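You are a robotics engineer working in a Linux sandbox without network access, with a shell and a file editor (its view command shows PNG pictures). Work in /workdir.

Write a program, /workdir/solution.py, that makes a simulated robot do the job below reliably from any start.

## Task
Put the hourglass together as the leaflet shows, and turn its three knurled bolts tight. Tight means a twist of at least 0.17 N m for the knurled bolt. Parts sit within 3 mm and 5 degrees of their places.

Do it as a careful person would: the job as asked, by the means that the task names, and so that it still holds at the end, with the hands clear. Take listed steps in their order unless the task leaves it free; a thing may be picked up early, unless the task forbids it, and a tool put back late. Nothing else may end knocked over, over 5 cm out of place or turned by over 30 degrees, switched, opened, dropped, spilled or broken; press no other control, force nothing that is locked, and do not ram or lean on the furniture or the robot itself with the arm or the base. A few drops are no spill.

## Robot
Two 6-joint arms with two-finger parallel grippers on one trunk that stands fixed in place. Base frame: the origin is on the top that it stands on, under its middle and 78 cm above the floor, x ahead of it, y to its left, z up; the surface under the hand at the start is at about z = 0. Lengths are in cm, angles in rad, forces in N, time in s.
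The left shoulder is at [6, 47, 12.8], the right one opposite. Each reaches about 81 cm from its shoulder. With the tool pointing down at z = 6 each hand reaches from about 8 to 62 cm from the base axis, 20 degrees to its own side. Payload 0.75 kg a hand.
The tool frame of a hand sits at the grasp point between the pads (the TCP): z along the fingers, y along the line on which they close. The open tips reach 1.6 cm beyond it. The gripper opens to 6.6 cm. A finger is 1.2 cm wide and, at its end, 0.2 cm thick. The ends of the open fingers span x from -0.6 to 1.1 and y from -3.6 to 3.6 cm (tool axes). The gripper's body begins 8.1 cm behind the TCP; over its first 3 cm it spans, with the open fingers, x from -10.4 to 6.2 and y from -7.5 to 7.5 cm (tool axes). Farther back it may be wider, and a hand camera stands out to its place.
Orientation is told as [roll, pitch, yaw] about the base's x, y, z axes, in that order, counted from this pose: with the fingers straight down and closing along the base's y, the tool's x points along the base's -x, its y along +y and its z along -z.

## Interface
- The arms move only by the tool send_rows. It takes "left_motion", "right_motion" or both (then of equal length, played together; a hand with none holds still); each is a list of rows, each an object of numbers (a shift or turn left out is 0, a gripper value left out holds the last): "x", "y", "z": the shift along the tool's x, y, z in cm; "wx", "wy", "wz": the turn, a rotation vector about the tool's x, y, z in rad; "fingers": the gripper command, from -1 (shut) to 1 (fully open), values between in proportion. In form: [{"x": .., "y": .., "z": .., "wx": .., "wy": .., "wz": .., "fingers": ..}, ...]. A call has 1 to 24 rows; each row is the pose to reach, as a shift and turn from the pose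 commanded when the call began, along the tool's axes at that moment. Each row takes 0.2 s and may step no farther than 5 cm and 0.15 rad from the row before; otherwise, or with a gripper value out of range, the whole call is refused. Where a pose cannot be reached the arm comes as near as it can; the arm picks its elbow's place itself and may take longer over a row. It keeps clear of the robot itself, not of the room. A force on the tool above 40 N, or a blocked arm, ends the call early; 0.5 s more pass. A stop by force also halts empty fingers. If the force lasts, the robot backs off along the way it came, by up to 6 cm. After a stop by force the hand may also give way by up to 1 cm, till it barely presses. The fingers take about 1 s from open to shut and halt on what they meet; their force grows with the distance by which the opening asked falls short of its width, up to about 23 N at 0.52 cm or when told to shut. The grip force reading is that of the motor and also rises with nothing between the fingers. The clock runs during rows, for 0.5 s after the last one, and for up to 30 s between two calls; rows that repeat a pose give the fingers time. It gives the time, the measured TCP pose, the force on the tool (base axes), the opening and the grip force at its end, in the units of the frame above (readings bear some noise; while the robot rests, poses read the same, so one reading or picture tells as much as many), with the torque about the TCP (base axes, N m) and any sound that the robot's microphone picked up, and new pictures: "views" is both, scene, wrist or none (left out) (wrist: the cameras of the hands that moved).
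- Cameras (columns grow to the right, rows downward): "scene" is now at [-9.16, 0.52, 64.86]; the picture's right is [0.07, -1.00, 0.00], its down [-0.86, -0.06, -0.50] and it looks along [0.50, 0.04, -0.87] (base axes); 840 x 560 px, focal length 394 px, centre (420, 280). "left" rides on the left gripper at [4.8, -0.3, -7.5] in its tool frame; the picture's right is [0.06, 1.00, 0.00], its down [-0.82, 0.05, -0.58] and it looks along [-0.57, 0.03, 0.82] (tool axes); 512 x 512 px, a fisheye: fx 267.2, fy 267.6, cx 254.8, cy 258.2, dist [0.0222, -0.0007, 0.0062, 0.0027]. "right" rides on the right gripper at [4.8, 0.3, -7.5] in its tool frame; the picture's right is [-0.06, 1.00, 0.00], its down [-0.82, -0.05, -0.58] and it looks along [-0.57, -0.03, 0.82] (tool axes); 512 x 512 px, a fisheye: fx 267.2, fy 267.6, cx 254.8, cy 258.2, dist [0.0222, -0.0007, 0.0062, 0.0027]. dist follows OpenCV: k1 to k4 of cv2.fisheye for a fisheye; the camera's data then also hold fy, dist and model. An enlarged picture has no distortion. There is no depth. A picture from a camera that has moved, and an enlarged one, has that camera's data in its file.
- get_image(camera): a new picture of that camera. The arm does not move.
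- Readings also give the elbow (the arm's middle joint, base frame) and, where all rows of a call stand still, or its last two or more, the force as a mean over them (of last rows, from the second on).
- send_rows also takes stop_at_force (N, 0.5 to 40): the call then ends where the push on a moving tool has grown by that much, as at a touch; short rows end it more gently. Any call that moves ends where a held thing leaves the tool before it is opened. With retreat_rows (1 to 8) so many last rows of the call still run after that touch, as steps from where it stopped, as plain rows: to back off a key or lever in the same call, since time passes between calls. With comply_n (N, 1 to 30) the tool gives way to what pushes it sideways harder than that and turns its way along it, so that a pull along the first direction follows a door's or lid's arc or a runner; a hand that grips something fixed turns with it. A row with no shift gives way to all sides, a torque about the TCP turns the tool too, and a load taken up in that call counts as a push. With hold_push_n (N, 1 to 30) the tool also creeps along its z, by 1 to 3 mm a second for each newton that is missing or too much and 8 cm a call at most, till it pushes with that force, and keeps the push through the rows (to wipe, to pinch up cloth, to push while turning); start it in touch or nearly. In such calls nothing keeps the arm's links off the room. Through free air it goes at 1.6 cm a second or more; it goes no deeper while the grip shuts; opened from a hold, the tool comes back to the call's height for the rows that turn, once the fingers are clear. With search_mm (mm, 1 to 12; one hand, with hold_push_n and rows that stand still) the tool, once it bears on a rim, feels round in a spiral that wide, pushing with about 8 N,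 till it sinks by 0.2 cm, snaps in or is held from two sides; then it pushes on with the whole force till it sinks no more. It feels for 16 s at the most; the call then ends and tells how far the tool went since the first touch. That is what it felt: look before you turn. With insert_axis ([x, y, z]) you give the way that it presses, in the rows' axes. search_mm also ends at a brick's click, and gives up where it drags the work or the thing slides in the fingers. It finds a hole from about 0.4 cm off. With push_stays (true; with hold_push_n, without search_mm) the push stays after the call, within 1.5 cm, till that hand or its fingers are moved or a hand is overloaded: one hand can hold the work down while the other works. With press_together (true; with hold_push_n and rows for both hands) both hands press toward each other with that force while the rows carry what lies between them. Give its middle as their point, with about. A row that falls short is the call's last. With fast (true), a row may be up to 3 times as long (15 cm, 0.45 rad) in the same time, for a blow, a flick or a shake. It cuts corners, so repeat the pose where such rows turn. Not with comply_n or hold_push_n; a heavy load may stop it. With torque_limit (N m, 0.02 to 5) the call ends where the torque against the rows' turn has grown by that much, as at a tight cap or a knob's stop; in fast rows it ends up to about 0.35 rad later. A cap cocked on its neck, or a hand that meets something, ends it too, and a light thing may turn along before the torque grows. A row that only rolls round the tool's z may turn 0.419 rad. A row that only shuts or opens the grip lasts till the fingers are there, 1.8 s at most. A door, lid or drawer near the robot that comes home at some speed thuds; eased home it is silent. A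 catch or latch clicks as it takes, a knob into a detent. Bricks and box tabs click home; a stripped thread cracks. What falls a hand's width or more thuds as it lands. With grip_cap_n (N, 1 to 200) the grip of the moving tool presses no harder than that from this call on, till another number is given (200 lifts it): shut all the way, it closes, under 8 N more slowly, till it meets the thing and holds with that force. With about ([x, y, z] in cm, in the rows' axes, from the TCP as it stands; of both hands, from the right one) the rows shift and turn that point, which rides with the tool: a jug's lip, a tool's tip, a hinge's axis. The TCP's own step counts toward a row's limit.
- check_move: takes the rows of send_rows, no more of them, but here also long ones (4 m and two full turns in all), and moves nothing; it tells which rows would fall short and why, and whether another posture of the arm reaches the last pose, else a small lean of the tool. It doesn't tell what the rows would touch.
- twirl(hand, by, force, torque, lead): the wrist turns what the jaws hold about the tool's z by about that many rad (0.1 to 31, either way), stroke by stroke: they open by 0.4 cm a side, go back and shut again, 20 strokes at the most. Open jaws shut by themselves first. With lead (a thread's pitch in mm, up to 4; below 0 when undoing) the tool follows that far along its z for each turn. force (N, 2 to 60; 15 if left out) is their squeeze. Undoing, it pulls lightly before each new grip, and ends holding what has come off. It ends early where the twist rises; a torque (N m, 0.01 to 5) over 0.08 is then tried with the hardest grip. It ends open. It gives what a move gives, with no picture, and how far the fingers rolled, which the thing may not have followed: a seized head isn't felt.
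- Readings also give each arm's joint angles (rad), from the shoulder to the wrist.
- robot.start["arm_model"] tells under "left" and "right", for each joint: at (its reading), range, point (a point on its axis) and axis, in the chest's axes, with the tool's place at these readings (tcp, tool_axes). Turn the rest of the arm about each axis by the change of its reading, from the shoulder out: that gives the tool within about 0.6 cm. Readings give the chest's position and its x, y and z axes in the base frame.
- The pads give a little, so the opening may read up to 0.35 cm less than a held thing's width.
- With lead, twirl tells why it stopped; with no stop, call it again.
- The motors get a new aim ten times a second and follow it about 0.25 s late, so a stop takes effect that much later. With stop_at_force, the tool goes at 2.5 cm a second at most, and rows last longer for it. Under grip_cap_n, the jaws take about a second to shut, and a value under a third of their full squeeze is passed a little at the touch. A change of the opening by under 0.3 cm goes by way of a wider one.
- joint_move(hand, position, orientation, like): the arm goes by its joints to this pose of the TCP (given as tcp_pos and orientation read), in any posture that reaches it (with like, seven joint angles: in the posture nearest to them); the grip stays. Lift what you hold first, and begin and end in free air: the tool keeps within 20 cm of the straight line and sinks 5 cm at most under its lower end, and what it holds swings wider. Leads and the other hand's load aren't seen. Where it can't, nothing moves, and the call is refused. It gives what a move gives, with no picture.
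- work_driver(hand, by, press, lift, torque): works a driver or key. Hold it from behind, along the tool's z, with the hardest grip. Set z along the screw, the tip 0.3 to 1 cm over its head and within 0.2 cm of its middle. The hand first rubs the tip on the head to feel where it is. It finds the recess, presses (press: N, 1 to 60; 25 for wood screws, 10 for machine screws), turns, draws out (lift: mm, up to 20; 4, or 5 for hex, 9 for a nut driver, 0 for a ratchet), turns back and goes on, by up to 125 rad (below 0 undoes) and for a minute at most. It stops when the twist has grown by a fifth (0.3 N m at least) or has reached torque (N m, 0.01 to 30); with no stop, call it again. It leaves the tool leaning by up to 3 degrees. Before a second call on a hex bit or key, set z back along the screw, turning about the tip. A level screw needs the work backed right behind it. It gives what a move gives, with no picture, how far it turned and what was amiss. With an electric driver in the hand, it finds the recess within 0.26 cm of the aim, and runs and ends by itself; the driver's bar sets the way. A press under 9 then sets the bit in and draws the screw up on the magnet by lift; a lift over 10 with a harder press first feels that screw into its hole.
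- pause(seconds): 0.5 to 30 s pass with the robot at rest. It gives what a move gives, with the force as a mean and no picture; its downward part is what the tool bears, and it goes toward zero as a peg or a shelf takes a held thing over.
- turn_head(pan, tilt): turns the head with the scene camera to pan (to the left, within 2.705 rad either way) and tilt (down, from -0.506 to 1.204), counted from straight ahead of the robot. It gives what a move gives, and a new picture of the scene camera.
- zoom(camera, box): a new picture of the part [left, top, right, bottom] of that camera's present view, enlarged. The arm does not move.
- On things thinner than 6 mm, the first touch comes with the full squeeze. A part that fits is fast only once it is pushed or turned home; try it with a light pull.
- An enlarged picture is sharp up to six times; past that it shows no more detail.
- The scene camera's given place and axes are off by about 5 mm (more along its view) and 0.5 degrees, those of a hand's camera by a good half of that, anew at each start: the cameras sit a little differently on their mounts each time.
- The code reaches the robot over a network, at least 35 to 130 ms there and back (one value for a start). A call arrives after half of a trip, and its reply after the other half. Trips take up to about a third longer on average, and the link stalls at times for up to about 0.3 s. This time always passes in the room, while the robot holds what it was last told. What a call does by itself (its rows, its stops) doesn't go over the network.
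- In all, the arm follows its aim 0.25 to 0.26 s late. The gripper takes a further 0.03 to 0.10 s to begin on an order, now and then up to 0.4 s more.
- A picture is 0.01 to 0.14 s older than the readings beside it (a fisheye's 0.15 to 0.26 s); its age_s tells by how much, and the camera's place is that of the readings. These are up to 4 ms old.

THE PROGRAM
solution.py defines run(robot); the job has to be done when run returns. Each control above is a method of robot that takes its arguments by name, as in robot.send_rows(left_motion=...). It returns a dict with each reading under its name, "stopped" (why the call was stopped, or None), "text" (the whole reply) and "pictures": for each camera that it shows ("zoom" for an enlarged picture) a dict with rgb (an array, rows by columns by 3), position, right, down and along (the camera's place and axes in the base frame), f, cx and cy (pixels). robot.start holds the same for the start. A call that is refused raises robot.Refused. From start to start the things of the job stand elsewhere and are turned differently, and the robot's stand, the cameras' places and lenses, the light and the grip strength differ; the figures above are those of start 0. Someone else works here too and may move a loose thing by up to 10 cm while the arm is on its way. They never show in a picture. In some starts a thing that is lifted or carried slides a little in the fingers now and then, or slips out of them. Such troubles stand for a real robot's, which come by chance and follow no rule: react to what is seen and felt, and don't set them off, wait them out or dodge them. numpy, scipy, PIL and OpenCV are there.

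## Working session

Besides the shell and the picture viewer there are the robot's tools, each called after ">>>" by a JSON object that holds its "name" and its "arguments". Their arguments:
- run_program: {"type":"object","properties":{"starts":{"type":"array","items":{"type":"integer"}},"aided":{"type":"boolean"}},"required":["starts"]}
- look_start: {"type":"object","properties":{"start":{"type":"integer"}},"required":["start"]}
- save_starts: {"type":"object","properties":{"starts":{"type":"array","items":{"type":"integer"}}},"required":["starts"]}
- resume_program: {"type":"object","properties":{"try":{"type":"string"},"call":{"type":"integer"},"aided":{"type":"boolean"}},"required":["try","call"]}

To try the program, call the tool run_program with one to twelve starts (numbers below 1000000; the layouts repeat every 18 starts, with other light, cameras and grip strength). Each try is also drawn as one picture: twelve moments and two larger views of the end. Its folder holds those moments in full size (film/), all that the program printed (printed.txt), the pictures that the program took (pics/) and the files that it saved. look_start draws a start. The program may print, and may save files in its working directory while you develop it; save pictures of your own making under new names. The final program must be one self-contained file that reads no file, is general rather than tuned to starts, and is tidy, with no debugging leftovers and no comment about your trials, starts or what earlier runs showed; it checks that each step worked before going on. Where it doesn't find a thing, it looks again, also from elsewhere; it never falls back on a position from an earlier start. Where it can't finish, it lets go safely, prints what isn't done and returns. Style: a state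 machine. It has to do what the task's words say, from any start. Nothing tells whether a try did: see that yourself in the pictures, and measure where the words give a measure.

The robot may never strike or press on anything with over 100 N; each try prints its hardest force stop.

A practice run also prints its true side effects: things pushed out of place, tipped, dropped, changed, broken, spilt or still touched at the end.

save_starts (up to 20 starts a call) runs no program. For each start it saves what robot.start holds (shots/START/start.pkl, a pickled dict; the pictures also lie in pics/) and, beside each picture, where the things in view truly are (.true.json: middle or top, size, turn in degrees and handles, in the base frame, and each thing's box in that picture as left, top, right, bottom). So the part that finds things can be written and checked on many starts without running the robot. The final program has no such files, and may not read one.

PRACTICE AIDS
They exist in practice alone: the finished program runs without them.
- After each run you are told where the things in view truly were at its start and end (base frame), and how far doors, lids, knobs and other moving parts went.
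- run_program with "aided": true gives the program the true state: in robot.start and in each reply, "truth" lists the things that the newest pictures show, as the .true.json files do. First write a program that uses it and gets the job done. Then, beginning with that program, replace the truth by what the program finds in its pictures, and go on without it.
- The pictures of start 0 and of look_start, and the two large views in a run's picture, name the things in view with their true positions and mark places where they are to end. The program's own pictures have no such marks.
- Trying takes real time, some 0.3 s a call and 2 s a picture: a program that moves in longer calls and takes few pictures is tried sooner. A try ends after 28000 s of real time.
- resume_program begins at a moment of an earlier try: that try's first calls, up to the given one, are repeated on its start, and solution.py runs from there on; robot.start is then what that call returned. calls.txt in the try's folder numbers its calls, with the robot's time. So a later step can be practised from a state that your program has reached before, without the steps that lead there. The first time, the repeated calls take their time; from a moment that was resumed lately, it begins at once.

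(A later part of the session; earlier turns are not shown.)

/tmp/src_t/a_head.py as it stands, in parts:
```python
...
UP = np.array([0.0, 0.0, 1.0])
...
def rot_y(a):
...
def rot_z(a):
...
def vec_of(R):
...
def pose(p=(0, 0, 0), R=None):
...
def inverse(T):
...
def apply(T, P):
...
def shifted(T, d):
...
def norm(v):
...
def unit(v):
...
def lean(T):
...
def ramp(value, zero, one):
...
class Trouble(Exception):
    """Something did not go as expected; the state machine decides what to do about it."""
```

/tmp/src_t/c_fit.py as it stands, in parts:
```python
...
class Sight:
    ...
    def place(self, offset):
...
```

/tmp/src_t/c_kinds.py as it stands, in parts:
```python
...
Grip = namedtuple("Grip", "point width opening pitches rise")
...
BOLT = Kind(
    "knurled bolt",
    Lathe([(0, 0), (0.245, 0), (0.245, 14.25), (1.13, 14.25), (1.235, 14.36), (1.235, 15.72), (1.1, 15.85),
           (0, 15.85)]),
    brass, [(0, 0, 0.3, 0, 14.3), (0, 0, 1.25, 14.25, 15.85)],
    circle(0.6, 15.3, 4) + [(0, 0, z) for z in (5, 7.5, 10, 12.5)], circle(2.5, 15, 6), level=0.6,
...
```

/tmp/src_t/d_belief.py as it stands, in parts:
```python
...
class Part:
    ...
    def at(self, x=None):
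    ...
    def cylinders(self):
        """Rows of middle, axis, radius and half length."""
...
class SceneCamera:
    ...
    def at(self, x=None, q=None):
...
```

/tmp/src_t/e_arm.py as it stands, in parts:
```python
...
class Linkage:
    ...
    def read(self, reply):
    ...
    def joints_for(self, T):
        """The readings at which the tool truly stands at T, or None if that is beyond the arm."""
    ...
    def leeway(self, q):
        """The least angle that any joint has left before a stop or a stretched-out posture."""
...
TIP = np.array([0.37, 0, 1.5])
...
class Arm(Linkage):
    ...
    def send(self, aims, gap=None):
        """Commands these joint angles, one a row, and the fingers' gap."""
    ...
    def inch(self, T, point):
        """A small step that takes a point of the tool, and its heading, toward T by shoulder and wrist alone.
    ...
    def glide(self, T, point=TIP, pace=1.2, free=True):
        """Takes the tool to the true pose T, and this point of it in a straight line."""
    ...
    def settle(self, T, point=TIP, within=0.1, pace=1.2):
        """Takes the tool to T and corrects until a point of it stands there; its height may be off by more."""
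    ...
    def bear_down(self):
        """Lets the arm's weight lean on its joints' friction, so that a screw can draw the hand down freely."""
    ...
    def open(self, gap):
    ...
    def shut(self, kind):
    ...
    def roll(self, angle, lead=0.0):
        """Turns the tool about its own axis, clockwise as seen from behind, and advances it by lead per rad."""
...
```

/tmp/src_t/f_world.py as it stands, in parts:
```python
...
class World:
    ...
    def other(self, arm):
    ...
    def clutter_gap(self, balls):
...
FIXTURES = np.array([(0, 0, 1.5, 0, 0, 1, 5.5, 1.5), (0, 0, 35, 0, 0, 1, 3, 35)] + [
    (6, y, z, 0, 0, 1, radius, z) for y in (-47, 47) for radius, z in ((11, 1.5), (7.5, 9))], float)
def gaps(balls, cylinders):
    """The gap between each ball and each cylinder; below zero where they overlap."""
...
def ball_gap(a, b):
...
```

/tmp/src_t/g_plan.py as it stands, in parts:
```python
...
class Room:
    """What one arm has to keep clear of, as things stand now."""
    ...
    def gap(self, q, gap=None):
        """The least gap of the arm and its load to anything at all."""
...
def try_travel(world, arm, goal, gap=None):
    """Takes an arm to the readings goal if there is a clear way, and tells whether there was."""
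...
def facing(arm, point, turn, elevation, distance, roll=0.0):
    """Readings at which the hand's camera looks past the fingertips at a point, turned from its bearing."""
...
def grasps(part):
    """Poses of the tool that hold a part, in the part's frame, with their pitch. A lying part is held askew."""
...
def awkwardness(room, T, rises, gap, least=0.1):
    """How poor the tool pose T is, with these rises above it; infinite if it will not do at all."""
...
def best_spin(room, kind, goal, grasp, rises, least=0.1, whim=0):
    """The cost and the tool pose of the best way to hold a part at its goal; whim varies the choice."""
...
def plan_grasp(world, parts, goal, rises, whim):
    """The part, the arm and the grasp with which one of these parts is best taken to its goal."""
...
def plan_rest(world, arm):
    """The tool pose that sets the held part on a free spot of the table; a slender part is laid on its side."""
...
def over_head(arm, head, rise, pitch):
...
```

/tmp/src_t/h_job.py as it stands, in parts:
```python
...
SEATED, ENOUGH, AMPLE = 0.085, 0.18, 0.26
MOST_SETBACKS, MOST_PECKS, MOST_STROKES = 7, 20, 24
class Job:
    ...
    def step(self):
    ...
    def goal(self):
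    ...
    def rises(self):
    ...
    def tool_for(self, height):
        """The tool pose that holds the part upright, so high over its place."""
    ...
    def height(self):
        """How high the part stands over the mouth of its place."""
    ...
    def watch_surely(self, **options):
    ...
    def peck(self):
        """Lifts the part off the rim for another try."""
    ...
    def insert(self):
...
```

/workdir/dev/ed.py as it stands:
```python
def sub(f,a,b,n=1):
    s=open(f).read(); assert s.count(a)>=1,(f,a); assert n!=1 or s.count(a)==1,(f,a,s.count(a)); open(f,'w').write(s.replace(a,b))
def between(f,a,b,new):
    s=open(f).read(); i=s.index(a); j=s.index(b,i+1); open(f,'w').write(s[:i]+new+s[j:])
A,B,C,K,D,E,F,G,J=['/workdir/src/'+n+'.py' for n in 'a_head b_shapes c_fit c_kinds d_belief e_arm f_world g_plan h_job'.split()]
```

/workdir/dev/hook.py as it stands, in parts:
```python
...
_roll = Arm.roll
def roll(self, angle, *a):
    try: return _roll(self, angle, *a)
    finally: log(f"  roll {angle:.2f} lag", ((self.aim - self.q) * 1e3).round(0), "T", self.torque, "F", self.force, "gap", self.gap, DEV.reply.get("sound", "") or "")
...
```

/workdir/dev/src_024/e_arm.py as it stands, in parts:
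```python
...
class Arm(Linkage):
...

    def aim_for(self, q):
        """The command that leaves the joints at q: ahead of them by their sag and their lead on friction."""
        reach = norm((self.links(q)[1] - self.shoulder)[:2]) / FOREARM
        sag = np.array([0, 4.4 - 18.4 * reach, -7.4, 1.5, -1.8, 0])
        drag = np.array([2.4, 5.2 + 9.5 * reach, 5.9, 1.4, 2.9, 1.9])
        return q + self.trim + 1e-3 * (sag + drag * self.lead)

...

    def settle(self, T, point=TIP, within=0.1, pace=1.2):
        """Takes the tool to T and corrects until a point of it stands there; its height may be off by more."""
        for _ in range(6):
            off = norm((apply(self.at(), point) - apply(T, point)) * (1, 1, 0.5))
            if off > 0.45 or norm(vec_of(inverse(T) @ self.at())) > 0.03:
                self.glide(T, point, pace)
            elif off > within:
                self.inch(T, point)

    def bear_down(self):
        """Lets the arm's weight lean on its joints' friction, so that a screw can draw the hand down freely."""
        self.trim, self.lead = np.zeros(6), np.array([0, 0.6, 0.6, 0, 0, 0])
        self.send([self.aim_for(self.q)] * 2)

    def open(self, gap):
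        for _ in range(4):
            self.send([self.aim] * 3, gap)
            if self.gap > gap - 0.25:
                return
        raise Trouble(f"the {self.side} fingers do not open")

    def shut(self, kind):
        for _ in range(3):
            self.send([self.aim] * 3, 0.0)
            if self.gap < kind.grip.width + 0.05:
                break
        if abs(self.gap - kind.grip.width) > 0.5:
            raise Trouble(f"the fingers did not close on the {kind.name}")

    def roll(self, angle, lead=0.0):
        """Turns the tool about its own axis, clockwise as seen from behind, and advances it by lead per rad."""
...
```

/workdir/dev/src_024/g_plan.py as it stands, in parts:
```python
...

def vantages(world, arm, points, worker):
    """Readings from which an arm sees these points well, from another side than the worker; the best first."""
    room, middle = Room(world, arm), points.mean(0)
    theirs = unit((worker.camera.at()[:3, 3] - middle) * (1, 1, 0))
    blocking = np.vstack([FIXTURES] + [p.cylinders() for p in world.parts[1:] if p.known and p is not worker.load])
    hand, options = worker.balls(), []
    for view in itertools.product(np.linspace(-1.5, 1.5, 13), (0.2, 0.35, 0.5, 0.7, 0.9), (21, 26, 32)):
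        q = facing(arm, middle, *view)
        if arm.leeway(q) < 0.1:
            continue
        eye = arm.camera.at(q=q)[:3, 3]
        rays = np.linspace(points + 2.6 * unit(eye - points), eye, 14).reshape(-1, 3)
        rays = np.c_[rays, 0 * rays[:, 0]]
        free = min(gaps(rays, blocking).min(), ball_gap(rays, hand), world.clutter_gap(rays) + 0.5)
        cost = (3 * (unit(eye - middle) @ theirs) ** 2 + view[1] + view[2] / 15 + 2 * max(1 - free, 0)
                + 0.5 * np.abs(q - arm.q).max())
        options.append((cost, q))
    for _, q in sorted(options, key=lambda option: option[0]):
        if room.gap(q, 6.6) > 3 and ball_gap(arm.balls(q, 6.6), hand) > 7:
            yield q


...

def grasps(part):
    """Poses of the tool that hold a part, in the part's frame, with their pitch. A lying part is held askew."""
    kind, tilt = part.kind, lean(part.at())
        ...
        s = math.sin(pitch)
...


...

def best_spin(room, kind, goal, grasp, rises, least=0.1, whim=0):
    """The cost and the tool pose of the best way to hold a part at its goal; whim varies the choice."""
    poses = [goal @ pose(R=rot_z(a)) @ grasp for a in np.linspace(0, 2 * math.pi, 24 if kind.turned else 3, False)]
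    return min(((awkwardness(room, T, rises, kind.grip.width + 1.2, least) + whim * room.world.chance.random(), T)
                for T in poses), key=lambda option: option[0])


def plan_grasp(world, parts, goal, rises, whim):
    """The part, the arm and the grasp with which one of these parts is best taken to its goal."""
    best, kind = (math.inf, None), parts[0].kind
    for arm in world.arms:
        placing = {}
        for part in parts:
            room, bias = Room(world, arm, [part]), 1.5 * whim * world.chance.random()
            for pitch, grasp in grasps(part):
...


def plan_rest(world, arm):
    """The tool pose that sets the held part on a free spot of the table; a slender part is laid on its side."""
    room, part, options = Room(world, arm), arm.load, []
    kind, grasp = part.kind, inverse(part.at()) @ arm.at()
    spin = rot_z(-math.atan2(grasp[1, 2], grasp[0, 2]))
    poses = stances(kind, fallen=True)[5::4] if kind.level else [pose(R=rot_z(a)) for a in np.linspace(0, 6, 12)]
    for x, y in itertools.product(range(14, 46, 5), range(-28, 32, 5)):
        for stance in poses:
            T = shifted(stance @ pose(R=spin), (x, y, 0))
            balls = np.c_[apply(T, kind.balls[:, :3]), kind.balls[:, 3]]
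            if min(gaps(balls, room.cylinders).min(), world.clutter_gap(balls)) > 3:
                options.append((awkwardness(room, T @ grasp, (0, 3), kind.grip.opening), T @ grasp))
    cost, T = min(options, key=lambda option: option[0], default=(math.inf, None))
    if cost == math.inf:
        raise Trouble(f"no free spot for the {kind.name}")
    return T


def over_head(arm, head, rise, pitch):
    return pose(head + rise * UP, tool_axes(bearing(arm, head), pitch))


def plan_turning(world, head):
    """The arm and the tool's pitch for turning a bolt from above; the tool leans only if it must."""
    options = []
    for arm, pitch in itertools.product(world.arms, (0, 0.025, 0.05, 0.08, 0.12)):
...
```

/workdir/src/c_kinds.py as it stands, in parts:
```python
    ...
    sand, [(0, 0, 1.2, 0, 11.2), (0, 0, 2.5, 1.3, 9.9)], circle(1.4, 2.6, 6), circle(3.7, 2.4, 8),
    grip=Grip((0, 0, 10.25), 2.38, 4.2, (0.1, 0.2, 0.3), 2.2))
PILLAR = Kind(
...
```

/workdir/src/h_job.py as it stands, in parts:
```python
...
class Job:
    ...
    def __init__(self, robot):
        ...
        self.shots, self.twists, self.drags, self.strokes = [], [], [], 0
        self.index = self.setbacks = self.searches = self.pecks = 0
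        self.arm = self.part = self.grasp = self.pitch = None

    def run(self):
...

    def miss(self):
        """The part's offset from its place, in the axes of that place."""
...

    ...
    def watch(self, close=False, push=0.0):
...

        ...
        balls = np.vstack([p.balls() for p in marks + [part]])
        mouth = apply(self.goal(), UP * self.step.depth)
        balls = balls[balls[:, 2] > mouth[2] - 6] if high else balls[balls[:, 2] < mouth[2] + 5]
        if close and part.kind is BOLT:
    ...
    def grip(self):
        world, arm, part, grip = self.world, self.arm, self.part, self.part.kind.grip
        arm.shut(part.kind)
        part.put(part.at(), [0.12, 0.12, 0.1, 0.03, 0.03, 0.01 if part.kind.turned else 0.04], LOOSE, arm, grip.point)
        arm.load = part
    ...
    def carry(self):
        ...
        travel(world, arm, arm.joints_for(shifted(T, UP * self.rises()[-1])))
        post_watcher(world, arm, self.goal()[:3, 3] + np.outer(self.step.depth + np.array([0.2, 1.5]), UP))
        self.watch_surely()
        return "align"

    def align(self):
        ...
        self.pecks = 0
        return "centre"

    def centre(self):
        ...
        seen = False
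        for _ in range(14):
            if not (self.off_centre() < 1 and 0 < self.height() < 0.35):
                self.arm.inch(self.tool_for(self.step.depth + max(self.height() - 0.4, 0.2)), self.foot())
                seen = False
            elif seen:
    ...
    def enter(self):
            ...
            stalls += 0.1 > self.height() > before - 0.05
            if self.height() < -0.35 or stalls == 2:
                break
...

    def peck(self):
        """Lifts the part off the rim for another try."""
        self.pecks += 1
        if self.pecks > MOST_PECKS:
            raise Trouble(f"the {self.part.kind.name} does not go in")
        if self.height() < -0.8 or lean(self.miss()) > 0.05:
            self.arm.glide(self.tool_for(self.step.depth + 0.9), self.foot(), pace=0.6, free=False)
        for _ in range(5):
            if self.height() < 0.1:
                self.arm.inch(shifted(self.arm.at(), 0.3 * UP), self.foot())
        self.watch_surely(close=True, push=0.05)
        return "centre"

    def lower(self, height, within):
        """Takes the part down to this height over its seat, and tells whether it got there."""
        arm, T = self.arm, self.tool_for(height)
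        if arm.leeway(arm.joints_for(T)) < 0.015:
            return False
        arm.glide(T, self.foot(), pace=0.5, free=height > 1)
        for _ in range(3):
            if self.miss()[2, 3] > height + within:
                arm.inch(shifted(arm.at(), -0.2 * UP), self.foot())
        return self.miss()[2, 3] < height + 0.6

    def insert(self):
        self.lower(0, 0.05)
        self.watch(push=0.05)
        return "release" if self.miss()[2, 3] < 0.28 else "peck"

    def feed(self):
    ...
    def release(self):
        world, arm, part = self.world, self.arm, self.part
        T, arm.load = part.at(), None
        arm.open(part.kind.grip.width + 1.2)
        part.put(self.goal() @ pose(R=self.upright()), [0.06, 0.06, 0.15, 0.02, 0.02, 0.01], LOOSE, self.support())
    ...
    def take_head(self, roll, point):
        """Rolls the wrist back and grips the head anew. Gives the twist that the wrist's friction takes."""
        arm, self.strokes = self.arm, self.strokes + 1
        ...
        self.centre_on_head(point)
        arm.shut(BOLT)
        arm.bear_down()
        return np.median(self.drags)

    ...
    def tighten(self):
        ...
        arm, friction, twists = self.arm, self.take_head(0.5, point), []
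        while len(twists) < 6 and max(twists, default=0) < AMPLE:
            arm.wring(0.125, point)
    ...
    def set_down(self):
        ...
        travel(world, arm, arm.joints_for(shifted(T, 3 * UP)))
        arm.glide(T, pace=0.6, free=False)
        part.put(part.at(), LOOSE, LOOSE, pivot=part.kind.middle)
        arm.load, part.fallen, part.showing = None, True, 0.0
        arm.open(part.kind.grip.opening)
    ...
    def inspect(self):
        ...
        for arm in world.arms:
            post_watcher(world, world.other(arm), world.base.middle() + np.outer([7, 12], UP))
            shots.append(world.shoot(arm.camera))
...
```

View /tmp/a.png

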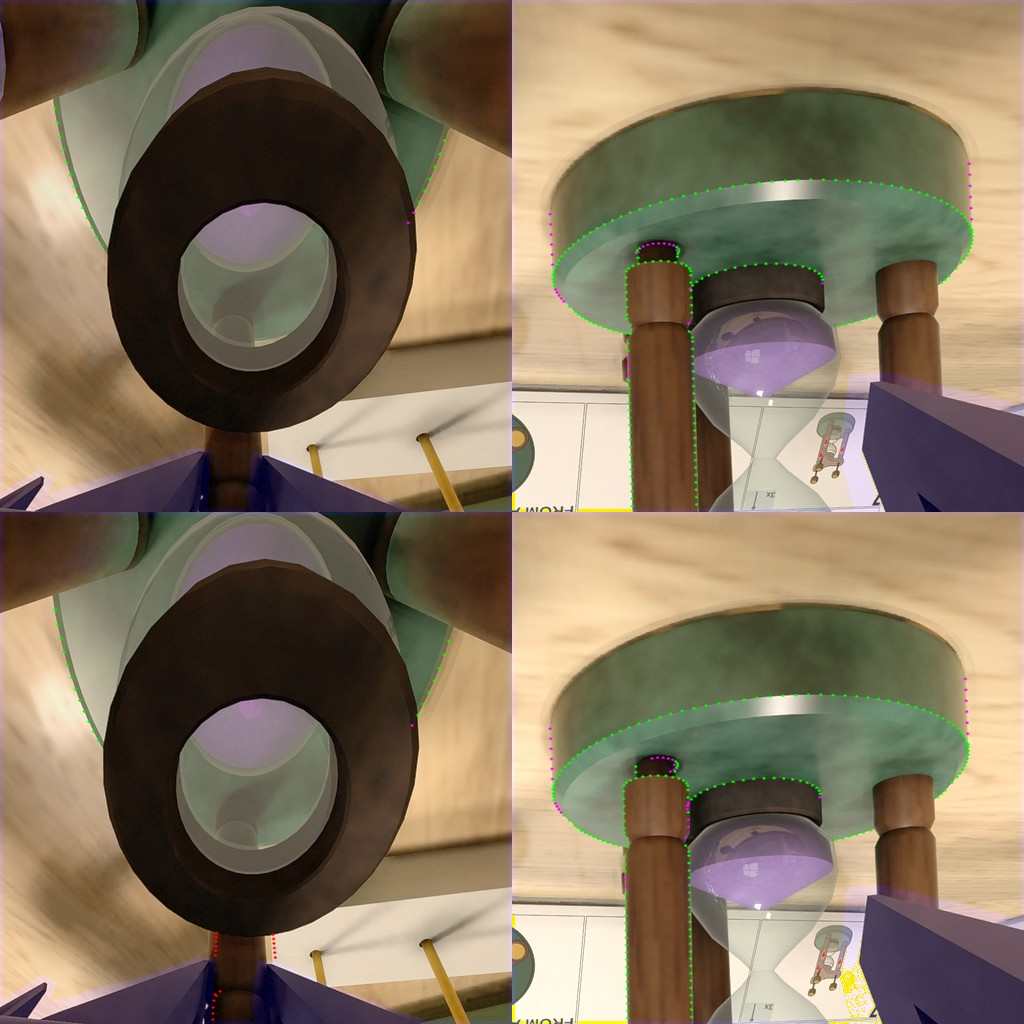

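```bash
cd /workdir; for k in 0 1 2 6; do echo step $k; grep -h -A1 "STATE grip step $k " runs/024_start*/log.txt | grep shut | sed 's/.*shut//' | tr '\n' ';'; echo; done; echo; grep -h -B3 "STATE grip step 6" runs/024_start*/log.txt | grep "move\|inch" | sed 's/.*F /F /' | cut -c1-22 | tr '\n' ';'; cat /tmp/o1.txt /tmp/o2.txt; ls /tmp/n_*.pkl
```

```text
step 0
 l -> 4.03 f 32.4 shift [-0.   -0.03 -0.  ]; r -> 4.13 f 22.7 shift [-0.12 -0.   -0.01]; l -> 4.02 f 33.2 shift [ 0.    0.02 -0.02]; l -> 4.04 f 24.4 shift [-0.03  0.03 -0.03]; l -> 4.03 f 30.6 shift [ 0.01  0.02 -0.01]; l -> 4.07 f 33.5 shift [ 0.01 -0.02  0.02]; l -> 4.03 f 32.3 shift [ 0.05  0.04 -0.06]; r -> 4.06 f 26.2 shift [-0.04 -0.05 -0.04]; l -> 4.05 f 27.7 shift [-0.01  0.01 -0.01]; l -> 4.06 f 32.8 shift [-0.05 -0.01 -0.11]; r -> 4.06 f 32.2 shift [-0.    0.02 -0.01]; r -> 4.07 f 22.4 shift [-0.11 -0.   -0.04];
step 1
 l -> 2.26 f 32.8 shift [ 0.22 -0.04  0.24]; l -> 3.42 f 32.4 shift [ 0.14 -0.08  0.05]; l -> 3.64 f 32.8 shift [ 0.15 -0.03  0.06]; l -> 3.55 f 33.4 shift [ 0.09 -0.06  0.06]; l -> 2.28 f 33.4 shift [0.23 0.02 0.26]; l -> 2.29 f 23.1 shift [0.22 0.03 0.08]; l -> 2.29 f 32.3 shift [-0.09  0.    0.09]; l -> 2.27 f 25.3 shift [ 0.01  0.01 -0.01]; l -> 3.4 f 26.4 shift [ 0.06 -0.1   0.28]; l -> 2.3 f 31.0 shift [-0.08 -0.01  0.29]; l -> 2.28 f 33.2 shift [ 0.   -0.08  0.07]; l -> 2.29 f 33.1 shift [ 0.   -0.11  0.13]; l -> 2.27 f 26.7 shift [ 0.12 -0.07  0.05]; l -> 2.28 f 28.1 shift [0.15 0.04 0.02]; l -> 2.27 f 32.3 shift [-0.14 -0.05  0.14]; r -> 2.29 f 31.8 shift [-0.05  0.07  0.14]; l -> 2.31 f 21.9 shift [ 0.04 -0.06  0.06];
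step 2
 l -> 4.02 f 33.4 shift [ 0.02  0.07 -0.01]; l -> 4.04 f 22.6 shift [-0.04 -0.11  0.  ]; l -> 4.1 f 32.8 shift [-0.05 -0.   -0.02]; l -> 4.05 f 24.5 shift [-0.01  0.03 -0.01]; l -> 4.07 f 30.7 shift [-0.12  0.05 -0.04]; l -> 4.03 f 32.9 shift [-0.01 -0.04  0.01]; l -> 4.02 f 32.9 shift [ 0.01 -0.01 -0.01]; r -> 4.05 f 25.5 shift [-0.07 -0.02 -0.02]; l -> 4.05 f 28.3 shift [ 0.09 -0.12 -0.04]; l -> 4.04 f 33.1 shift [ 0.05  0.02 -0.01]; l -> 4.02 f 31.5 shift [ 0.03  0.03 -0.02]; l -> 4.03 f 21.8 shift [ 0.04  0.03 -0.  ];
step 6
 r -> 2.95 f 33.1 shift [-0.01 -0.03 -0.01]; r -> 2.91 f 33.3 shift [-0.02 -0.01 -0.02]; r -> 2.91 f 23.1 shift [0.07 0.04 0.03]; r -> 2.95 f 24.7 shift [-0.07 -0.02 -0.02]; r -> 2.92 f 30.6 shift [ 0.04 -0.02 -0.01]; l -> 2.91 f 32.9 shift [ 0.05 -0.05 -0.03]; r -> 2.9 f 33.3 shift [ 0.06  0.04 -0.01]; r -> 2.92 f 26.2 shift [ 0.09 -0.04 -0.03]; r -> 2.87 f 27.9 shift [-0.01  0.   -0.02]; r -> 2.91 f 32.8 shift [0.06 0.04 0.  ]; r -> 2.88 f 31.8 shift [-0.    0.   -0.01]; l -> 2.9 f 22.6 shift [ 0.02  0.02 -0.03];

F [-0.8  0.2  0.8] gap;F [2.2 0.9 0.9] gap 4.;F [-1.4 -1.2 -1.2] gap;F [1.8 1.8 1.2] gap 4.;F [1.7 0.5 0.7] gap 4.;F -0.1;F -0.4;F 5.0;F 0.8;F 0.0;F [ 0.2  0.9 -0.4] gap;F [-0.3 -0.7  0.2] gap;F [-2.4 -2.8  3.8] gap;F 1.2;F [-0.1 -0.3  0.7] gap;F [0.  0.8 0.4] gap 4.;ls: cannot access '/tmp/n_*.pkl': No such file or directory
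```

```bash
cd /workdir; OMP_NUM_THREADS=1 python3 dev/t_tight.py runs/024_start* 2>&1 | cut -c1-260 | head -50
```

```text
runs/024_start18 
    r0.23 {base -2 b1:325} w0.30 {base 0 b1:330} 
    {base 0 } r0.08 r0.13 r0.27 {base -3 b2:344} w0.29 {base 0 b2:349} 
    {base 0 } r0.09 r0.13 r0.21 {base -13 b0:330} w0.33 {base 0 b0:336}
runs/024_start20 
    r0.08 r0.1 r0.22 {base 1 b1:322} w0.25 w0.26 w0.19 w0.13 w0.18 w0.19 {base 0 b1:330} w0.16 w0.21 w0.23 w0.19 w0.16 w0.21 {base 0 } 
    {base 0 } r0.08 r0.08 r0.1 r0.17 {base -5 b2:322} w0.22 w0.25 w0.21 w0.13 w0.28 {base 0 b2:331} 
    {base 0 } r0.09 r0.2 {base -6 b0:325} w0.20 w0.19 w0.17 w0.23 w0.25 w0.15 {base 0 b0:331} w0.19 w0.23 w0.16 w0.20 w0.23 w0.14 {base 0 }
runs/024_start22 
runs/024_start23 
    r0.08 r0.09 r0.09 r0.14 r0.25 {base 2 b1:329} w0.21 w0.21 w0.19 w0.13 w0.23 w0.24 {base -12 } w0.19 w0.24 w0.36 {base 0 b1:334} 
    {base 0 } r0.13 r0.25 {base 0 b2:328} w0.38 {base 0 b2:332} 
    {base 0 } r0.08 r0.11 r0.08 r0.15 r0.18 {base -15 b0:334} w0.13 w0.26 w0.19 w0.13 w0.28 {base 0 }
runs/024_start25 
    r0.08 r0.16 {base 5 b2:318} w0.20 w0.11 w0.23 w0.29 {base 0 b2:330} 
    {base 0 } r0.08 r0.12 r0.25 {base -10 b0:329} w0.27 w0.31 {base -1 b0:335} 
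    {base 0 } r0.09 r0.13 r0.19 {base -8 b1:330} w0.31 {base 0 }
runs/024_start28 
    r0.1 r0.18 {base 2 b2:321} w0.20 w0.18 w0.34 {base 0 b2:331} 
    {base 0 } r0.1 r0.24 {base -15 b0:330} w0.30 {base -1 } 
    {base 0 } r0.1 r0.21 {base -4 b1:343} w0.28 {base 0 b1:349}
runs/024_start29 
    r0.08 r0.23 {base 3 b1:328} w0.23 w0.35 {base 0 b1:333} 
    {base 0 } r0.08 r0.2 {base -3 b2:327} w0.20 w0.26 w0.30 {base -1 b2:334} 
    {base 0 } r0.14 r0.25 {base -4 b0:346} w0.32 {base 0 b0:351}
runs/024_start31 
    r0.12 r0.25 {base 1 b1:328} w0.24 w0.31 {base 0 b1:332} 
    {base 0 } r0.13 r0.28 {base -7 b2:332} w0.31 {base 0 b2:335} 
    {base 0 } r0.09 r0.19 {base -2 b0:337} w0.13 w0.18 w0.26 w0.31 {base 0 b0:351}
runs/024_start32 
    r0.14 r0.3 {base -3 b2:328} w0.23 w0.23 w0.30 {base -17 } 
    {base 0 } r0.08 r0.13 r0.24 {base -10 b0:331} w0.19 w0.17 w0.26 w0.27 w0.13 w0.18 {base -1 b0:336} w0.11 w0.19 w0.22 w0.22 w0.20 w0.20 {base -23 } 
    {base 0 } r0.12 r0.28 {base 1 b1:332} w0.32 {base 0 b1:335}
runs/024_start33 
    r0.11 r0.2 {base -5 b1:341} w0.29 {base 0 b1:347} 
    {base 0 } r0.09 r0.16 {base -2 b2:325} w0.28 {base 0 b2:330} w0.21 w0.31 {base 0 b2:334} 
    {base 0 } r0.2 {base 1 b0:326} w0.20 w0.26 w0.37 {base 0 b0:335}
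runs/024_start34 
    r0.08 r0.1 r0.24 {base 0 b1:327} w0.23 w0.30 {base 0 b1:331} 
    {base 0 } r0.08 r0.13 r0.29 {base -5 b2:334} w0.32 {base -1 } 
    {base 0 } r0.09 r0.16 {base -3 b0:324} w0.20 w0.12 w0.24 w0.29 {base 0 b0:334}
runs/024_start35 
    r0.11 r0.18 {base 3 b1:327} w0.17 w0.12 w0.24 w0.18 w0.10 w0.17 {base 0 b1:330} w0.20 w0.15 w0.21 w0.23 w0.15 w0.11 {base 0 } 
    {base 0 } r0.08 r0.13 r0.17 {base 0 b2:331} w0.07 w0.13 w0.08 w0.14 w0.09 w0.06 {base 1 } w0.22 w0.14 w0.25 w0.18 w0.08 w0.24 {base 0 } w0.16 w0.12 w0.19 w0.17 w0.12 w0.20 {base -1 } 
    {base 0 } r0.09 r0.08 r0.18 {base -2 b0:324} w0.17 w0.24 w0.21 w0.13 w0.12 w0.22 {base 0 b0:333} w0.12 w0.13 w0.28 {base 0 }
```

```bash
cd /workdir; awk '/^\[5[3-6][0-9] /' runs/024_start32/log.txt | grep -v "see . .*True n [0-9]* sup 0.[6-9]" | cut -c1-190 | sed 's/daim \[[^]]*\] dq \[[^]]*\]//' | head -70
```

```text
[530 840s]   see l top plate 1: True n 96 sup 0.50 sur 1.0 dbt 3.4 off [-0.02 -0.06 -0.08] [-0.001 -0.001 -0.001] (wide 0.52)
[530 840s]   see l pillar 3: hidden
[530 840s]   HEAD in tool [ 0.05 -0.03 -0.19] z -0.46 base [25.82 -2.15] 32.6
[531 842s]   shut l -> 2.36 f 28.5 shift [ 0.01 -0.05  0.01]
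[533 845s]   roll 0.30 lag [  0. -15.  -4.  -1.  -3.  -6.] T [-0.12 -0.1   0.02] F [-2.3  5.3  0.6] gap 2.36 
[534 846s]   roll 0.30 lag [ -0. -17.   0.  -1.  -8.  -4.] T [-0.14 -0.19  0.01] F [-3.9  7.3  0.9] gap 2.36 
[535 847s]   roll 0.30 lag [ -0. -17.   0.  -2.  -8.  -2.] T [ 0.1  -0.05  0.05] F [-1.2  2.9  3.4] gap 2.36 
[536 848s]   roll 0.30 lag [ -0. -16.  -2.  -1.  -7.  -8.] T [0.04 0.02 0.03] F [-1.5  3.6  1.1] gap 2.36 
[537 849s]   roll 0.30 lag [ -0. -15.  -3.  -2.  -7.  -3.] T [0.09 0.14 0.04] F [0.1 0.5 6.2] gap 2.36 
[538 850s]   roll 0.30 lag [ -0. -14.  -4.   1.  -6.  -6.] T [0.21 0.13 0.07] F [-0.2  0.5 10.2] gap 2.36 
[539 852s]   roll 0.30 lag [  0. -18.   5.   0. -12.  -3.] T [-0.06 -0.07  0.06] F [-3.2  7.6  0.2] gap 2.36 
[540 853s]   roll 0.30 lag [  1. -20.   8.   0. -16.  -1.] T [ 0.14 -0.1   0.01] F [-2.5  5.8 -1.1] gap 2.36 
[541 854s]   roll 0.30 lag [  2. -20.   6.   1. -14.  -1.] T [ 0.11 -0.04  0.05] F [-2.1  3.3  1.4] gap 2.36 
[542 855s]   roll 0.30 lag [  2. -18.   4.   2. -11. -11.] T [0.16 0.22 0.07] F [ 0.5 -0.8  9.8] gap 2.36 
[543 856s]   roll 0.30 lag [  4. -22.   8.   2. -11.  -4.] T [0.16 0.05 0.05] F [-0.2  1.8  2.7] gap 2.36 
[544 858s]   roll 0.30 lag [  4. -21.   7.   2.  -9. -16.] T [0.01 0.02 0.14] F [-0.7  4.4 -0.2] gap 2.36 
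[545 859s]   roll 0.30 lag [  5. -22.  10.   2.  -9. -16.] T [0.13 0.01 0.3 ] F [1.  0.1 5.3] gap 2.35 
[546 860s]   open l -> 3.69 f 0.1 shift [-0.09 -0.05 -0.02]
[547 860s]   TRUTH base [25.1, -2.0, 1.3] -179.0 t0; bolt [29.1, 0.3, 9.1] -88.0 t0; bolt [21.1, 0.2, 9.6] -92.0 t0; bolt [25.2, -6.6, 9.6] -107.0 t0
[547 860s] STATE tighten step 7 cpu 96 left knurled bolt 2
[548 862s]   inch l want [0.   0.   0.25] got [-0.02 -0.04  0.13]  F -0.1
[549 864s]   roll -2.00 lag [  2. -45.  -0.   1.  -4.   5.] T [-0.07 -0.07 -0.01] F [ 0.3  1.9 -1.7] gap 3.69 
[550 864s]   see l top plate 1: True n 79 sup 0.52 sur 1.1 dbt 9.3 off [-0.1  -0.09 -0.03] [-0.001  0.001 -0.004] (wide 0.50)
[550 864s]   see l pillar 1: True n 76 sup 0.47 sur 1.2 dbt 0.5 off [0.04 0.   0.  ] [ 0.    -0.005 -0.012] (wide 0.49)
[550 864s]   see l pillar 3: False n 82 sup 0.33 sur 0.5 dbt 0.4 off [ 0.    0.01 -0.  ] [ 0.002 -0.    -0.002] (wide 0.37)
[550 864s]   see l pillar 2: hidden
[551 866s]   inch l want [ 0.29 -0.18 -0.01] got [ 0.14 -0.08  0.09]  F -1.0
[552 868s]   inch l want [ 0.14 -0.1  -0.1 ] got [ 0.1  -0.2  -0.32]  F 2.0
[553 869s]   inch l want [0.04 0.1  0.23] got [0.05 0.18 0.08]  F -1.1
[554 870s]   inch l want [-0.01 -0.08  0.15] got [-0.06 -0.05  0.06]  F -1.0
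[555 870s]   see l top plate 1: True n 77 sup 0.55 sur 0.6 dbt 2.9 off [-0.04 -0.04 -0.03] [-0.001 -0.    -0.003] (wide 0.57)
[555 870s]   see l knurled bolt 2: True n 50 sup 0.54 sur 1.2 dbt 1.0 off [-0.01  0.   -0.07] [ 0.001 -0.001  0.001] (wide 0.70)
[555 870s]   see l pillar 1: True n 74 sup 0.57 sur 0.6 dbt 0.4 off [ 0.01 -0.    0.  ] [-0.    -0.002 -0.005] (wide 0.56)
[555 870s]   see l pillar 3: False n 81 sup 0.37 sur 0.4 dbt 0.4 off [-0.  0. -0.] [ 0.001 -0.    -0.001] (wide 0.43)
[555 870s]   see l pillar 2: hidden
[555 870s]   HEAD in tool [ 0.2   0.03 -0.04] z -0.58 base [25.87 -2.16] 31.5
[556 873s]   shut l -> 2.39 f 28.5 shift [ 0.07 -0.06  0.05]
[558 875s]   NEWPOS walnut pillar [20.9  0.7  8.4] yaw -72.0 tilt 0
[558 875s]   NEWPOS walnut pillar [24.3 -6.5  8.4] yaw -133.0 tilt 0
[558 875s]   NEWPOS knurled bolt [28.9  0.   9.1] yaw -94.0 tilt 0
[558 875s]   NEWPOS knurled bolt [24.3 -6.5  9.6] yaw -113.0 tilt 0
[558 875s]   wring T 0.23 lag [ -2. -22.   9.  -5.  -5. -16.] F [-0.5 -2.2 -0.4] gap 2.39
[559 876s]   NEWPOS hourglass base [24.1 -1.8  1.3] yaw 169.0 tilt 1
[559 876s]   NEWPOS dark cork ring [24.  -1.8  2.7] yaw 152.0 tilt 1
[559 876s]   NEWPOS dark cork ring [24.2 -1.7 13.4] yaw -161.0 tilt 1
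[559 876s]   NEWPOS walnut pillar [28.6 -0.3  8.4] yaw -174.0 tilt 1
[559 876s]   NEWPOS walnut pillar [23.3 -6.2  8.5] yaw -139.0 tilt 1
[559 876s]   NEWPOS three-armed top plate [23.3 -0.8 14.9] yaw 49.0 tilt 1
[559 876s]   NEWPOS knurled bolt [20.7  1.3  9.7] yaw -104.0 tilt 1
[559 876s]   NEWPOS knurled bolt [23.3 -6.2  9.8] yaw -119.0 tilt 1
[559 876s]   wring T 0.23 lag [ -5. -23.  11. -11.  -7. -20.] F [-2.6 -2.1 -0.1] gap 2.39
[560 877s]   NEWPOS sand glass [23.7 -1.5  8.1] yaw -65.0 tilt 2
[560 877s]   NEWPOS walnut pillar [20.7  1.9  8.5] yaw -83.0 tilt 2
[560 877s]   wring T 0.30 lag [ -8. -21.   7. -12.   2. -21.] F [-2.8 -3.4  1.2] gap 2.36
[561 879s]   NEWPOS walnut pillar [22.4 -6.   8.4] yaw -144.0 tilt 0
[561 879s]   NEWPOS knurled bolt [28.1 -0.5  9.1] yaw -106.0 tilt 0
[561 879s]   NEWPOS knurled bolt [22.4 -6.   9.6] yaw -124.0 tilt 0
[561 879s]   open l -> 3.74 f 1.5 shift [ 0.06  0.15 -0.01]
[561 879s]   TWISTS [0.29] drag 0.010 turned 37.5
[562 879s]   TRUTH base [23.6, -1.6, 1.3] 164.0 t0; bolt [28.1, -0.5, 9.1] -106.0 t0; bolt [20.5, 1.7, 9.6] -109.0 t0; bolt [22.4, -6.0, 9.6] -124.0 t0
[562 879s] STATE judge step 7 cpu 98 left knurled bolt 2
[563 879s]   see l top plate 1: False n 64 sup 0.11 sur 0.4 dbt 11.9 off [-0.09  0.03  0.01] [0.    0.    0.007] (wide 0.09)
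[563 879s]   see l base 1: True n 115 sup 0.49 sur 3.5 dbt 6.3 off [-1.04  1.1   0.02] [-0.     0.002 -0.236] JOLT from 0.19
[563 879s]   see l pillar 3: False n 107 sup 0.42 sur 2.4 dbt 0.8 off [ 0.04  0.15 -0.01] [-0.009  0.001 -0.015] (wide 0.46)
[563 879s]   see l pillar 2: hidden
[564 881s]   roll 0.12 lag [ -8. -22.   8.  -7.  -5.  -6.] T [0.03 0.09 0.04] F [-1.  -3.4  2.4] gap 3.73 
[565 885s]   move l n=9 tip [29.35 -0.2  19.87] err [ 0.05 -0.2  -0.25] dq [  1.  19. -26.  -1.  11.  -2.] F [ 1.8 -2.7  1. ] gap 3.66 0.0
[565 885s] STATE choose_bolt step 7 cpu 99 left knurled bolt 2
[565 885s] STATE reach_head step 8 cpu 99 left knurled bolt 3
[566 888s]   move l n=9 tip [20.86  1.62 19.95] err [-0.01  0.04  0.02] dq [-0. -3.  4.  0. -3.  0.] F [ 0.   0.6 -1.1] gap 4.17 0.0
```

```bash
cd /workdir; python3 - <<'E'
exec(open('dev/ed.py').read())
# ---- arm
sub(E,'''    def aim_for(self, q):''','''    def presses(self):
        """Whether the hand bears down on something with more than the joints' friction can feign."""
        return self.force[2] > 4.5

    def aim_for(self, q):''')
between(E,'    def settle(self','    def open(self','''    def settle(self, T, point=TIP, within=0.1, pace=1.2):
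        """Takes the tool to T and corrects until a point of it stands there, or until it meets something."""
        for _ in range(6):
            off = norm((apply(self.at(), point) - apply(T, point)) * (1, 1, 0.5))
            if off > 0.45 or norm(vec_of(inverse(T) @ self.at())) > 0.03:
                self.glide(T, point, pace)
            elif off > within:
                self.inch(T, point)
            if self.presses():
                self.ease()
                break

    def ease(self, weight=0.0):
        """Takes the strain out of the arm where it stands; some of its weight may lean on the joints' friction."""
        self.trim, self.lead = np.zeros(6), np.array([0, weight, weight, 0, 0, 0])
        self.send([self.aim_for(self.q)] * 2)

''')
between(E,'    def shut(self','    def roll(self','''    def shut(self, kind):
        """Shuts the fingers and tells whether they stand as far apart as this kind of part is wide."""
        for _ in range(3):
            self.send([self.aim] * 3, 0.0)
            if self.gap < kind.grip.width + 0.05:
                break
        return abs(self.gap - kind.grip.width) < 0.5

''')
sub(K,'grip=Grip((0, 0, 10.25), 2.38','grip=Grip((0, 0, 10.42), 2.38')
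# ---- job
sub(J,'''        world, arm, part, grip = self.world, self.arm, self.part, self.part.kind.grip
        arm.shut(part.kind)
''','''        """Shuts the fingers, a little higher up if they catch on something wider, and lifts the part."""
        world, arm, part, grip = self.world, self.arm, self.part, self.part.kind.grip
        if not arm.shut(part.kind):
            arm.open(grip.opening)
            arm.settle(shifted(part.at() @ self.grasp, 0.25 * UP), within=0.08)
            if not arm.shut(part.kind):
                raise Trouble(f"the fingers did not close on the {part.kind.name}")
''')
sub(J,'''        arm.shut(BOLT)
        arm.bear_down()
''','''        if not arm.shut(BOLT):
            raise Trouble("the fingers did not close on the bolt's head")
        arm.ease(0.6)
''')
sub(J,'''        """Rolls the wrist back and grips the head anew. Gives the twist that the wrist's friction takes."""''',
'''        """Rolls the wrist back and grips the head anew, leaning on it so that the thread draws the hand along.

        Gives the twist that the wrist's friction takes.
        """''')
sub(J,'''        post_watcher(world, arm, self.goal()[:3, 3] + np.outer(self.step.depth + np.array([0.2, 1.5]), UP))
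        self.watch_surely()
        return "align"
''','''        post_watcher(world, world.other(arm), self.mouth(), arm.camera)
        self.watch_surely()
        self.pecks = 0
        return "align"
''')
sub(J,'''                break
        self.pecks = 0
        return "centre"''','''                break
        return "centre"''')
sub(J,'''    def miss(self):''','''    def mouth(self):
        """Two points over the mouth of the part's place."""
        return apply(self.goal(), np.outer(self.step.depth + np.array([0.2, 1.5]), UP))

    def miss(self):''')
sub(J,'''        mouth = apply(self.goal(), UP * self.step.depth)
''','''        mouth = self.mouth()[0]
''')
sub(J,'''        for _ in range(14):
            if not (self.off''','''        for _ in range(14):
            if self.arm.presses():
                return "peck"
            if not (self.off''')
sub(J,'''            if self.height() < -0.35 or stalls == 2:''','''            if self.height() < -0.35 or stalls == 2 or self.arm.presses():''')
between(J,'    def peck(self):','    def insert(self):','''    def peck(self):
        """Lifts the part straight off the rim for another try; now and then it is watched from a new side."""
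        arm, watcher, self.pecks = self.arm, self.world.other(self.arm), self.pecks + 1
        if self.pecks > MOST_PECKS:
            raise Trouble(f"the {self.part.kind.name} does not go in")
        on_rim = -0.8 < self.height() < 0.1 and lean(self.miss()) < 0.05
        arm.ease()
        if not on_rim:
            arm.glide(shifted(arm.at(), UP * max(0.9 - self.height(), 0.8)), self.foot(), pace=0.6, free=False)
        for _ in range(5):
            if self.height() < 0.1:
                arm.inch(shifted(arm.at(), 0.3 * UP), self.foot())
        if self.pecks % 4 == 0:
            post_watcher(self.world, watcher, self.mouth(), watcher.camera)
        self.watch_surely(close=on_rim and self.pecks % 4 > 0, push=0.05)
        return "centre" if lean(self.miss()) < 0.05 else "align"

    def lower(self, height, within):
        """Takes the part down to this height over its seat, and tells whether it got there."""
        arm, T = self.arm, self.tool_for(height)
        if arm.leeway(arm.joints_for(T)) < 0.015:
            return False
        arm.glide(T, self.foot(), pace=0.5, free=height > 1)
        for _ in range(3):
            if self.miss()[2, 3] > height + within and arm.force[2] < 7:
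                arm.inch(shifted(arm.at(), -0.2 * UP), self.foot())
        return self.miss()[2, 3] < height + 0.6

''')
sub(J,'''        T, arm.load = part.at(), None
        arm.open''','''        arm.ease()
        T, arm.load = part.at(), None
        arm.open''')
sub(J,'''        while len(twists) < 6 and max(twists, default=0) < AMPLE:''','''        while len(twists) < 6 and max(twists, default=0) < AMPLE and sum(t > ENOUGH for t in twists) < 3:''')
sub(J,'''post_watcher(world, world.other(arm), world.base.middle() + np.outer([7, 12], UP))''','''post_watcher(world, arm, world.base.middle() + np.outer([7, 12], UP), world.other(arm).camera)''')
sub(J,'''        arm.glide(T, pace=0.6, free=False)
''','''        arm.glide(T, pace=0.6, free=False)
        arm.ease()
''')
# ---- planning
between(G,'def vantages(','def grasps(','''def sight_lines(points, eye):
    """Balls of no size along the lines from these points to an eye, from a little way off the points."""
    lines = np.linspace(points + 2.6 * unit(eye - points), eye, 14).reshape(-1, 3)
    return np.c_[lines, 0 * lines[:, 0]]


def vantages(world, arm, points, camera):
    """Readings from which an arm sees these points well, and from another side than the camera; the best first."""
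    room, middle, worker = Room(world, arm), points.mean(0), world.other(arm)
    theirs = unit((camera.at()[:3, 3] - middle) * (1, 1, 0))
    blocking = np.vstack([FIXTURES] + [p.cylinders() for p in world.parts[1:] if p.known and p is not worker.load])
    hand, options = worker.balls(), []
    for view in itertools.product(np.linspace(-1.5, 1.5, 13), (0.2, 0.35, 0.5, 0.7, 0.9), (21, 26, 32)):
        q = facing(arm, middle, *view)
        if arm.leeway(q) < 0.1:
            continue
        eye = arm.camera.at(q=q)[:3, 3]
        lines = sight_lines(points, eye)
        free = min(gaps(lines, blocking).min(), ball_gap(lines, hand), world.clutter_gap(lines) + 0.5)
        cost = (3 * (unit(eye - middle) @ theirs) ** 2 + view[1] + view[2] / 15 + 2 * max(1 - free, 0)
                + 0.5 * np.abs(q - arm.q).max())
        options.append((cost, q))
    for _, q in sorted(options, key=lambda option: option[0]):
        if room.gap(q, 6.6) > 3 and ball_gap(arm.balls(q, 6.6), hand) > 7:
            yield q


def post_watcher(world, arm, points, camera):
    """Sends an arm to watch these points from another side than the camera, if there is a place and a way."""
    return any(try_travel(world, arm, q, 6.6) for q in itertools.islice(vantages(world, arm, points, camera), 4))


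''')
between(G,'def best_spin(','def plan_grasp(','''def best_spin(room, kind, goal, grasp, rises, least=0.1, whim=0):
    """The cost and the tool pose of the best way to hold a part at its goal, with the hand's camera
    seeing it go in; whim varies the choice."""
    options, foot = [], goal[None, :3, 3] + UP * 2 * rises[1]
    for a in np.linspace(0, 2 * math.pi, 24 if kind.turned else 3, False):
        T = goal @ pose(R=rot_z(a)) @ grasp
        eye = (T @ room.arm.camera.mount)[:3, 3] + UP * 2 * rises[1]
        blind = ramp(gaps(sight_lines(foot, eye), room.cylinders).min(), 0.8, -0.2)
        cost = awkwardness(room, T, rises, kind.grip.width + 1.2, least)
        options.append((cost + 4 * blind + whim * room.world.chance.random(), T))
    return min(options, key=lambda option: option[0])


''')
between(G,'def plan_rest(','def over_head(','''def plan_rest(world, arm):
    """The tool pose that sets the held part on a free spot of the table.

    A slender part is laid on its side, as flat as the hand allows.
    """
    room, part = Room(world, arm), arm.load
    kind, grasp = part.kind, inverse(part.at()) @ arm.at()
    spin = rot_z(-math.atan2(grasp[1, 2], grasp[0, 2]))
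    for tilt in (1.5, 1.35, 1.2, 1.0, 0.7) if kind.level else (0,):
        options = []
        for x, y, turn in itertools.product(range(14, 50, 5), range(-33, 38, 5), np.linspace(0, 2 * math.pi, 12, False)):
            R = rot_z(turn) @ rot_y(tilt) @ spin
            balls = np.c_[kind.balls[:, :3] @ R.T, kind.balls[:, 3]]
            spot = (x, y, (balls[:, 3] - balls[:, 2]).max())
            balls[:, :3] += spot
            if min(gaps(balls, room.cylinders).min(), world.clutter_gap(balls)) > 2:
                T = pose(spot, R) @ grasp
                options.append((awkwardness(room, T, (0, 3), kind.grip.opening), T))
        cost, T = min(options, key=lambda option: option[0], default=(math.inf, None))
        if cost < math.inf:
            return T
    raise Trouble(f"no free spot for the {kind.name}")


''')
E
export OMP_NUM_THREADS=1; python3 dev/t_rest.py '024_start28/ck/0[13]*carry.pkl' 024_start22/ck/0461_choose.pkl; cat /tmp/o1.txt /tmp/o2.txt; ls /tmp/n_*.pkl
```

```text
024_start22/ck/0461_choose.pkl pillar 3 left tool z [-0.59  0.34 -0.73] x [-0.59  0.43  0.68] mid [29.5 33.8  2.1] lean 1.35 q [ 0.53  0.55  1.64 -0.06  1.71 -0.08] route 11 1.7s
024_start28/ck/0125_carry.pkl cork ring 2 left tool z [ 0.26 -0.15 -0.95] x [-0.82  0.48 -0.3 ] mid [49.  22.   0.8] lean 0.00 q [ 0.55  0.44  1.69 -0.05  0.7  -0.02] route 17 1.3s
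024_start28/ck/0165_carry.pkl pillar 1 left tool z [-0.65  0.38 -0.66] x [-0.56  0.34  0.75] mid [29.3 33.9  2.9] lean 1.20 q [ 0.54  0.58  1.59 -0.06  1.82 -0.03] route 12 2.3s
024_start28/ck/0327_carry.pkl knurled bolt 2 right tool z [ 0.   -0.65 -0.76] x [ 0.   -0.76  0.65] mid [ 14.  -25.3   2. ] lean 1.35 q [ 1.37  0.46  1.73 -0.11  1.69 -0.18] route 14 4.3s
024_start28/ck/0370_carry.pkl knurled bolt 3 right tool z [-0.   -0.64 -0.77] x [-0.01 -0.77  0.64] mid [ 14.  -25.3   2. ] lean 1.35 q [ 1.36  0.46  1.73 -0.11  1.69 -0.17] route 14 3.6s
/tmp/n_a.pkl
```

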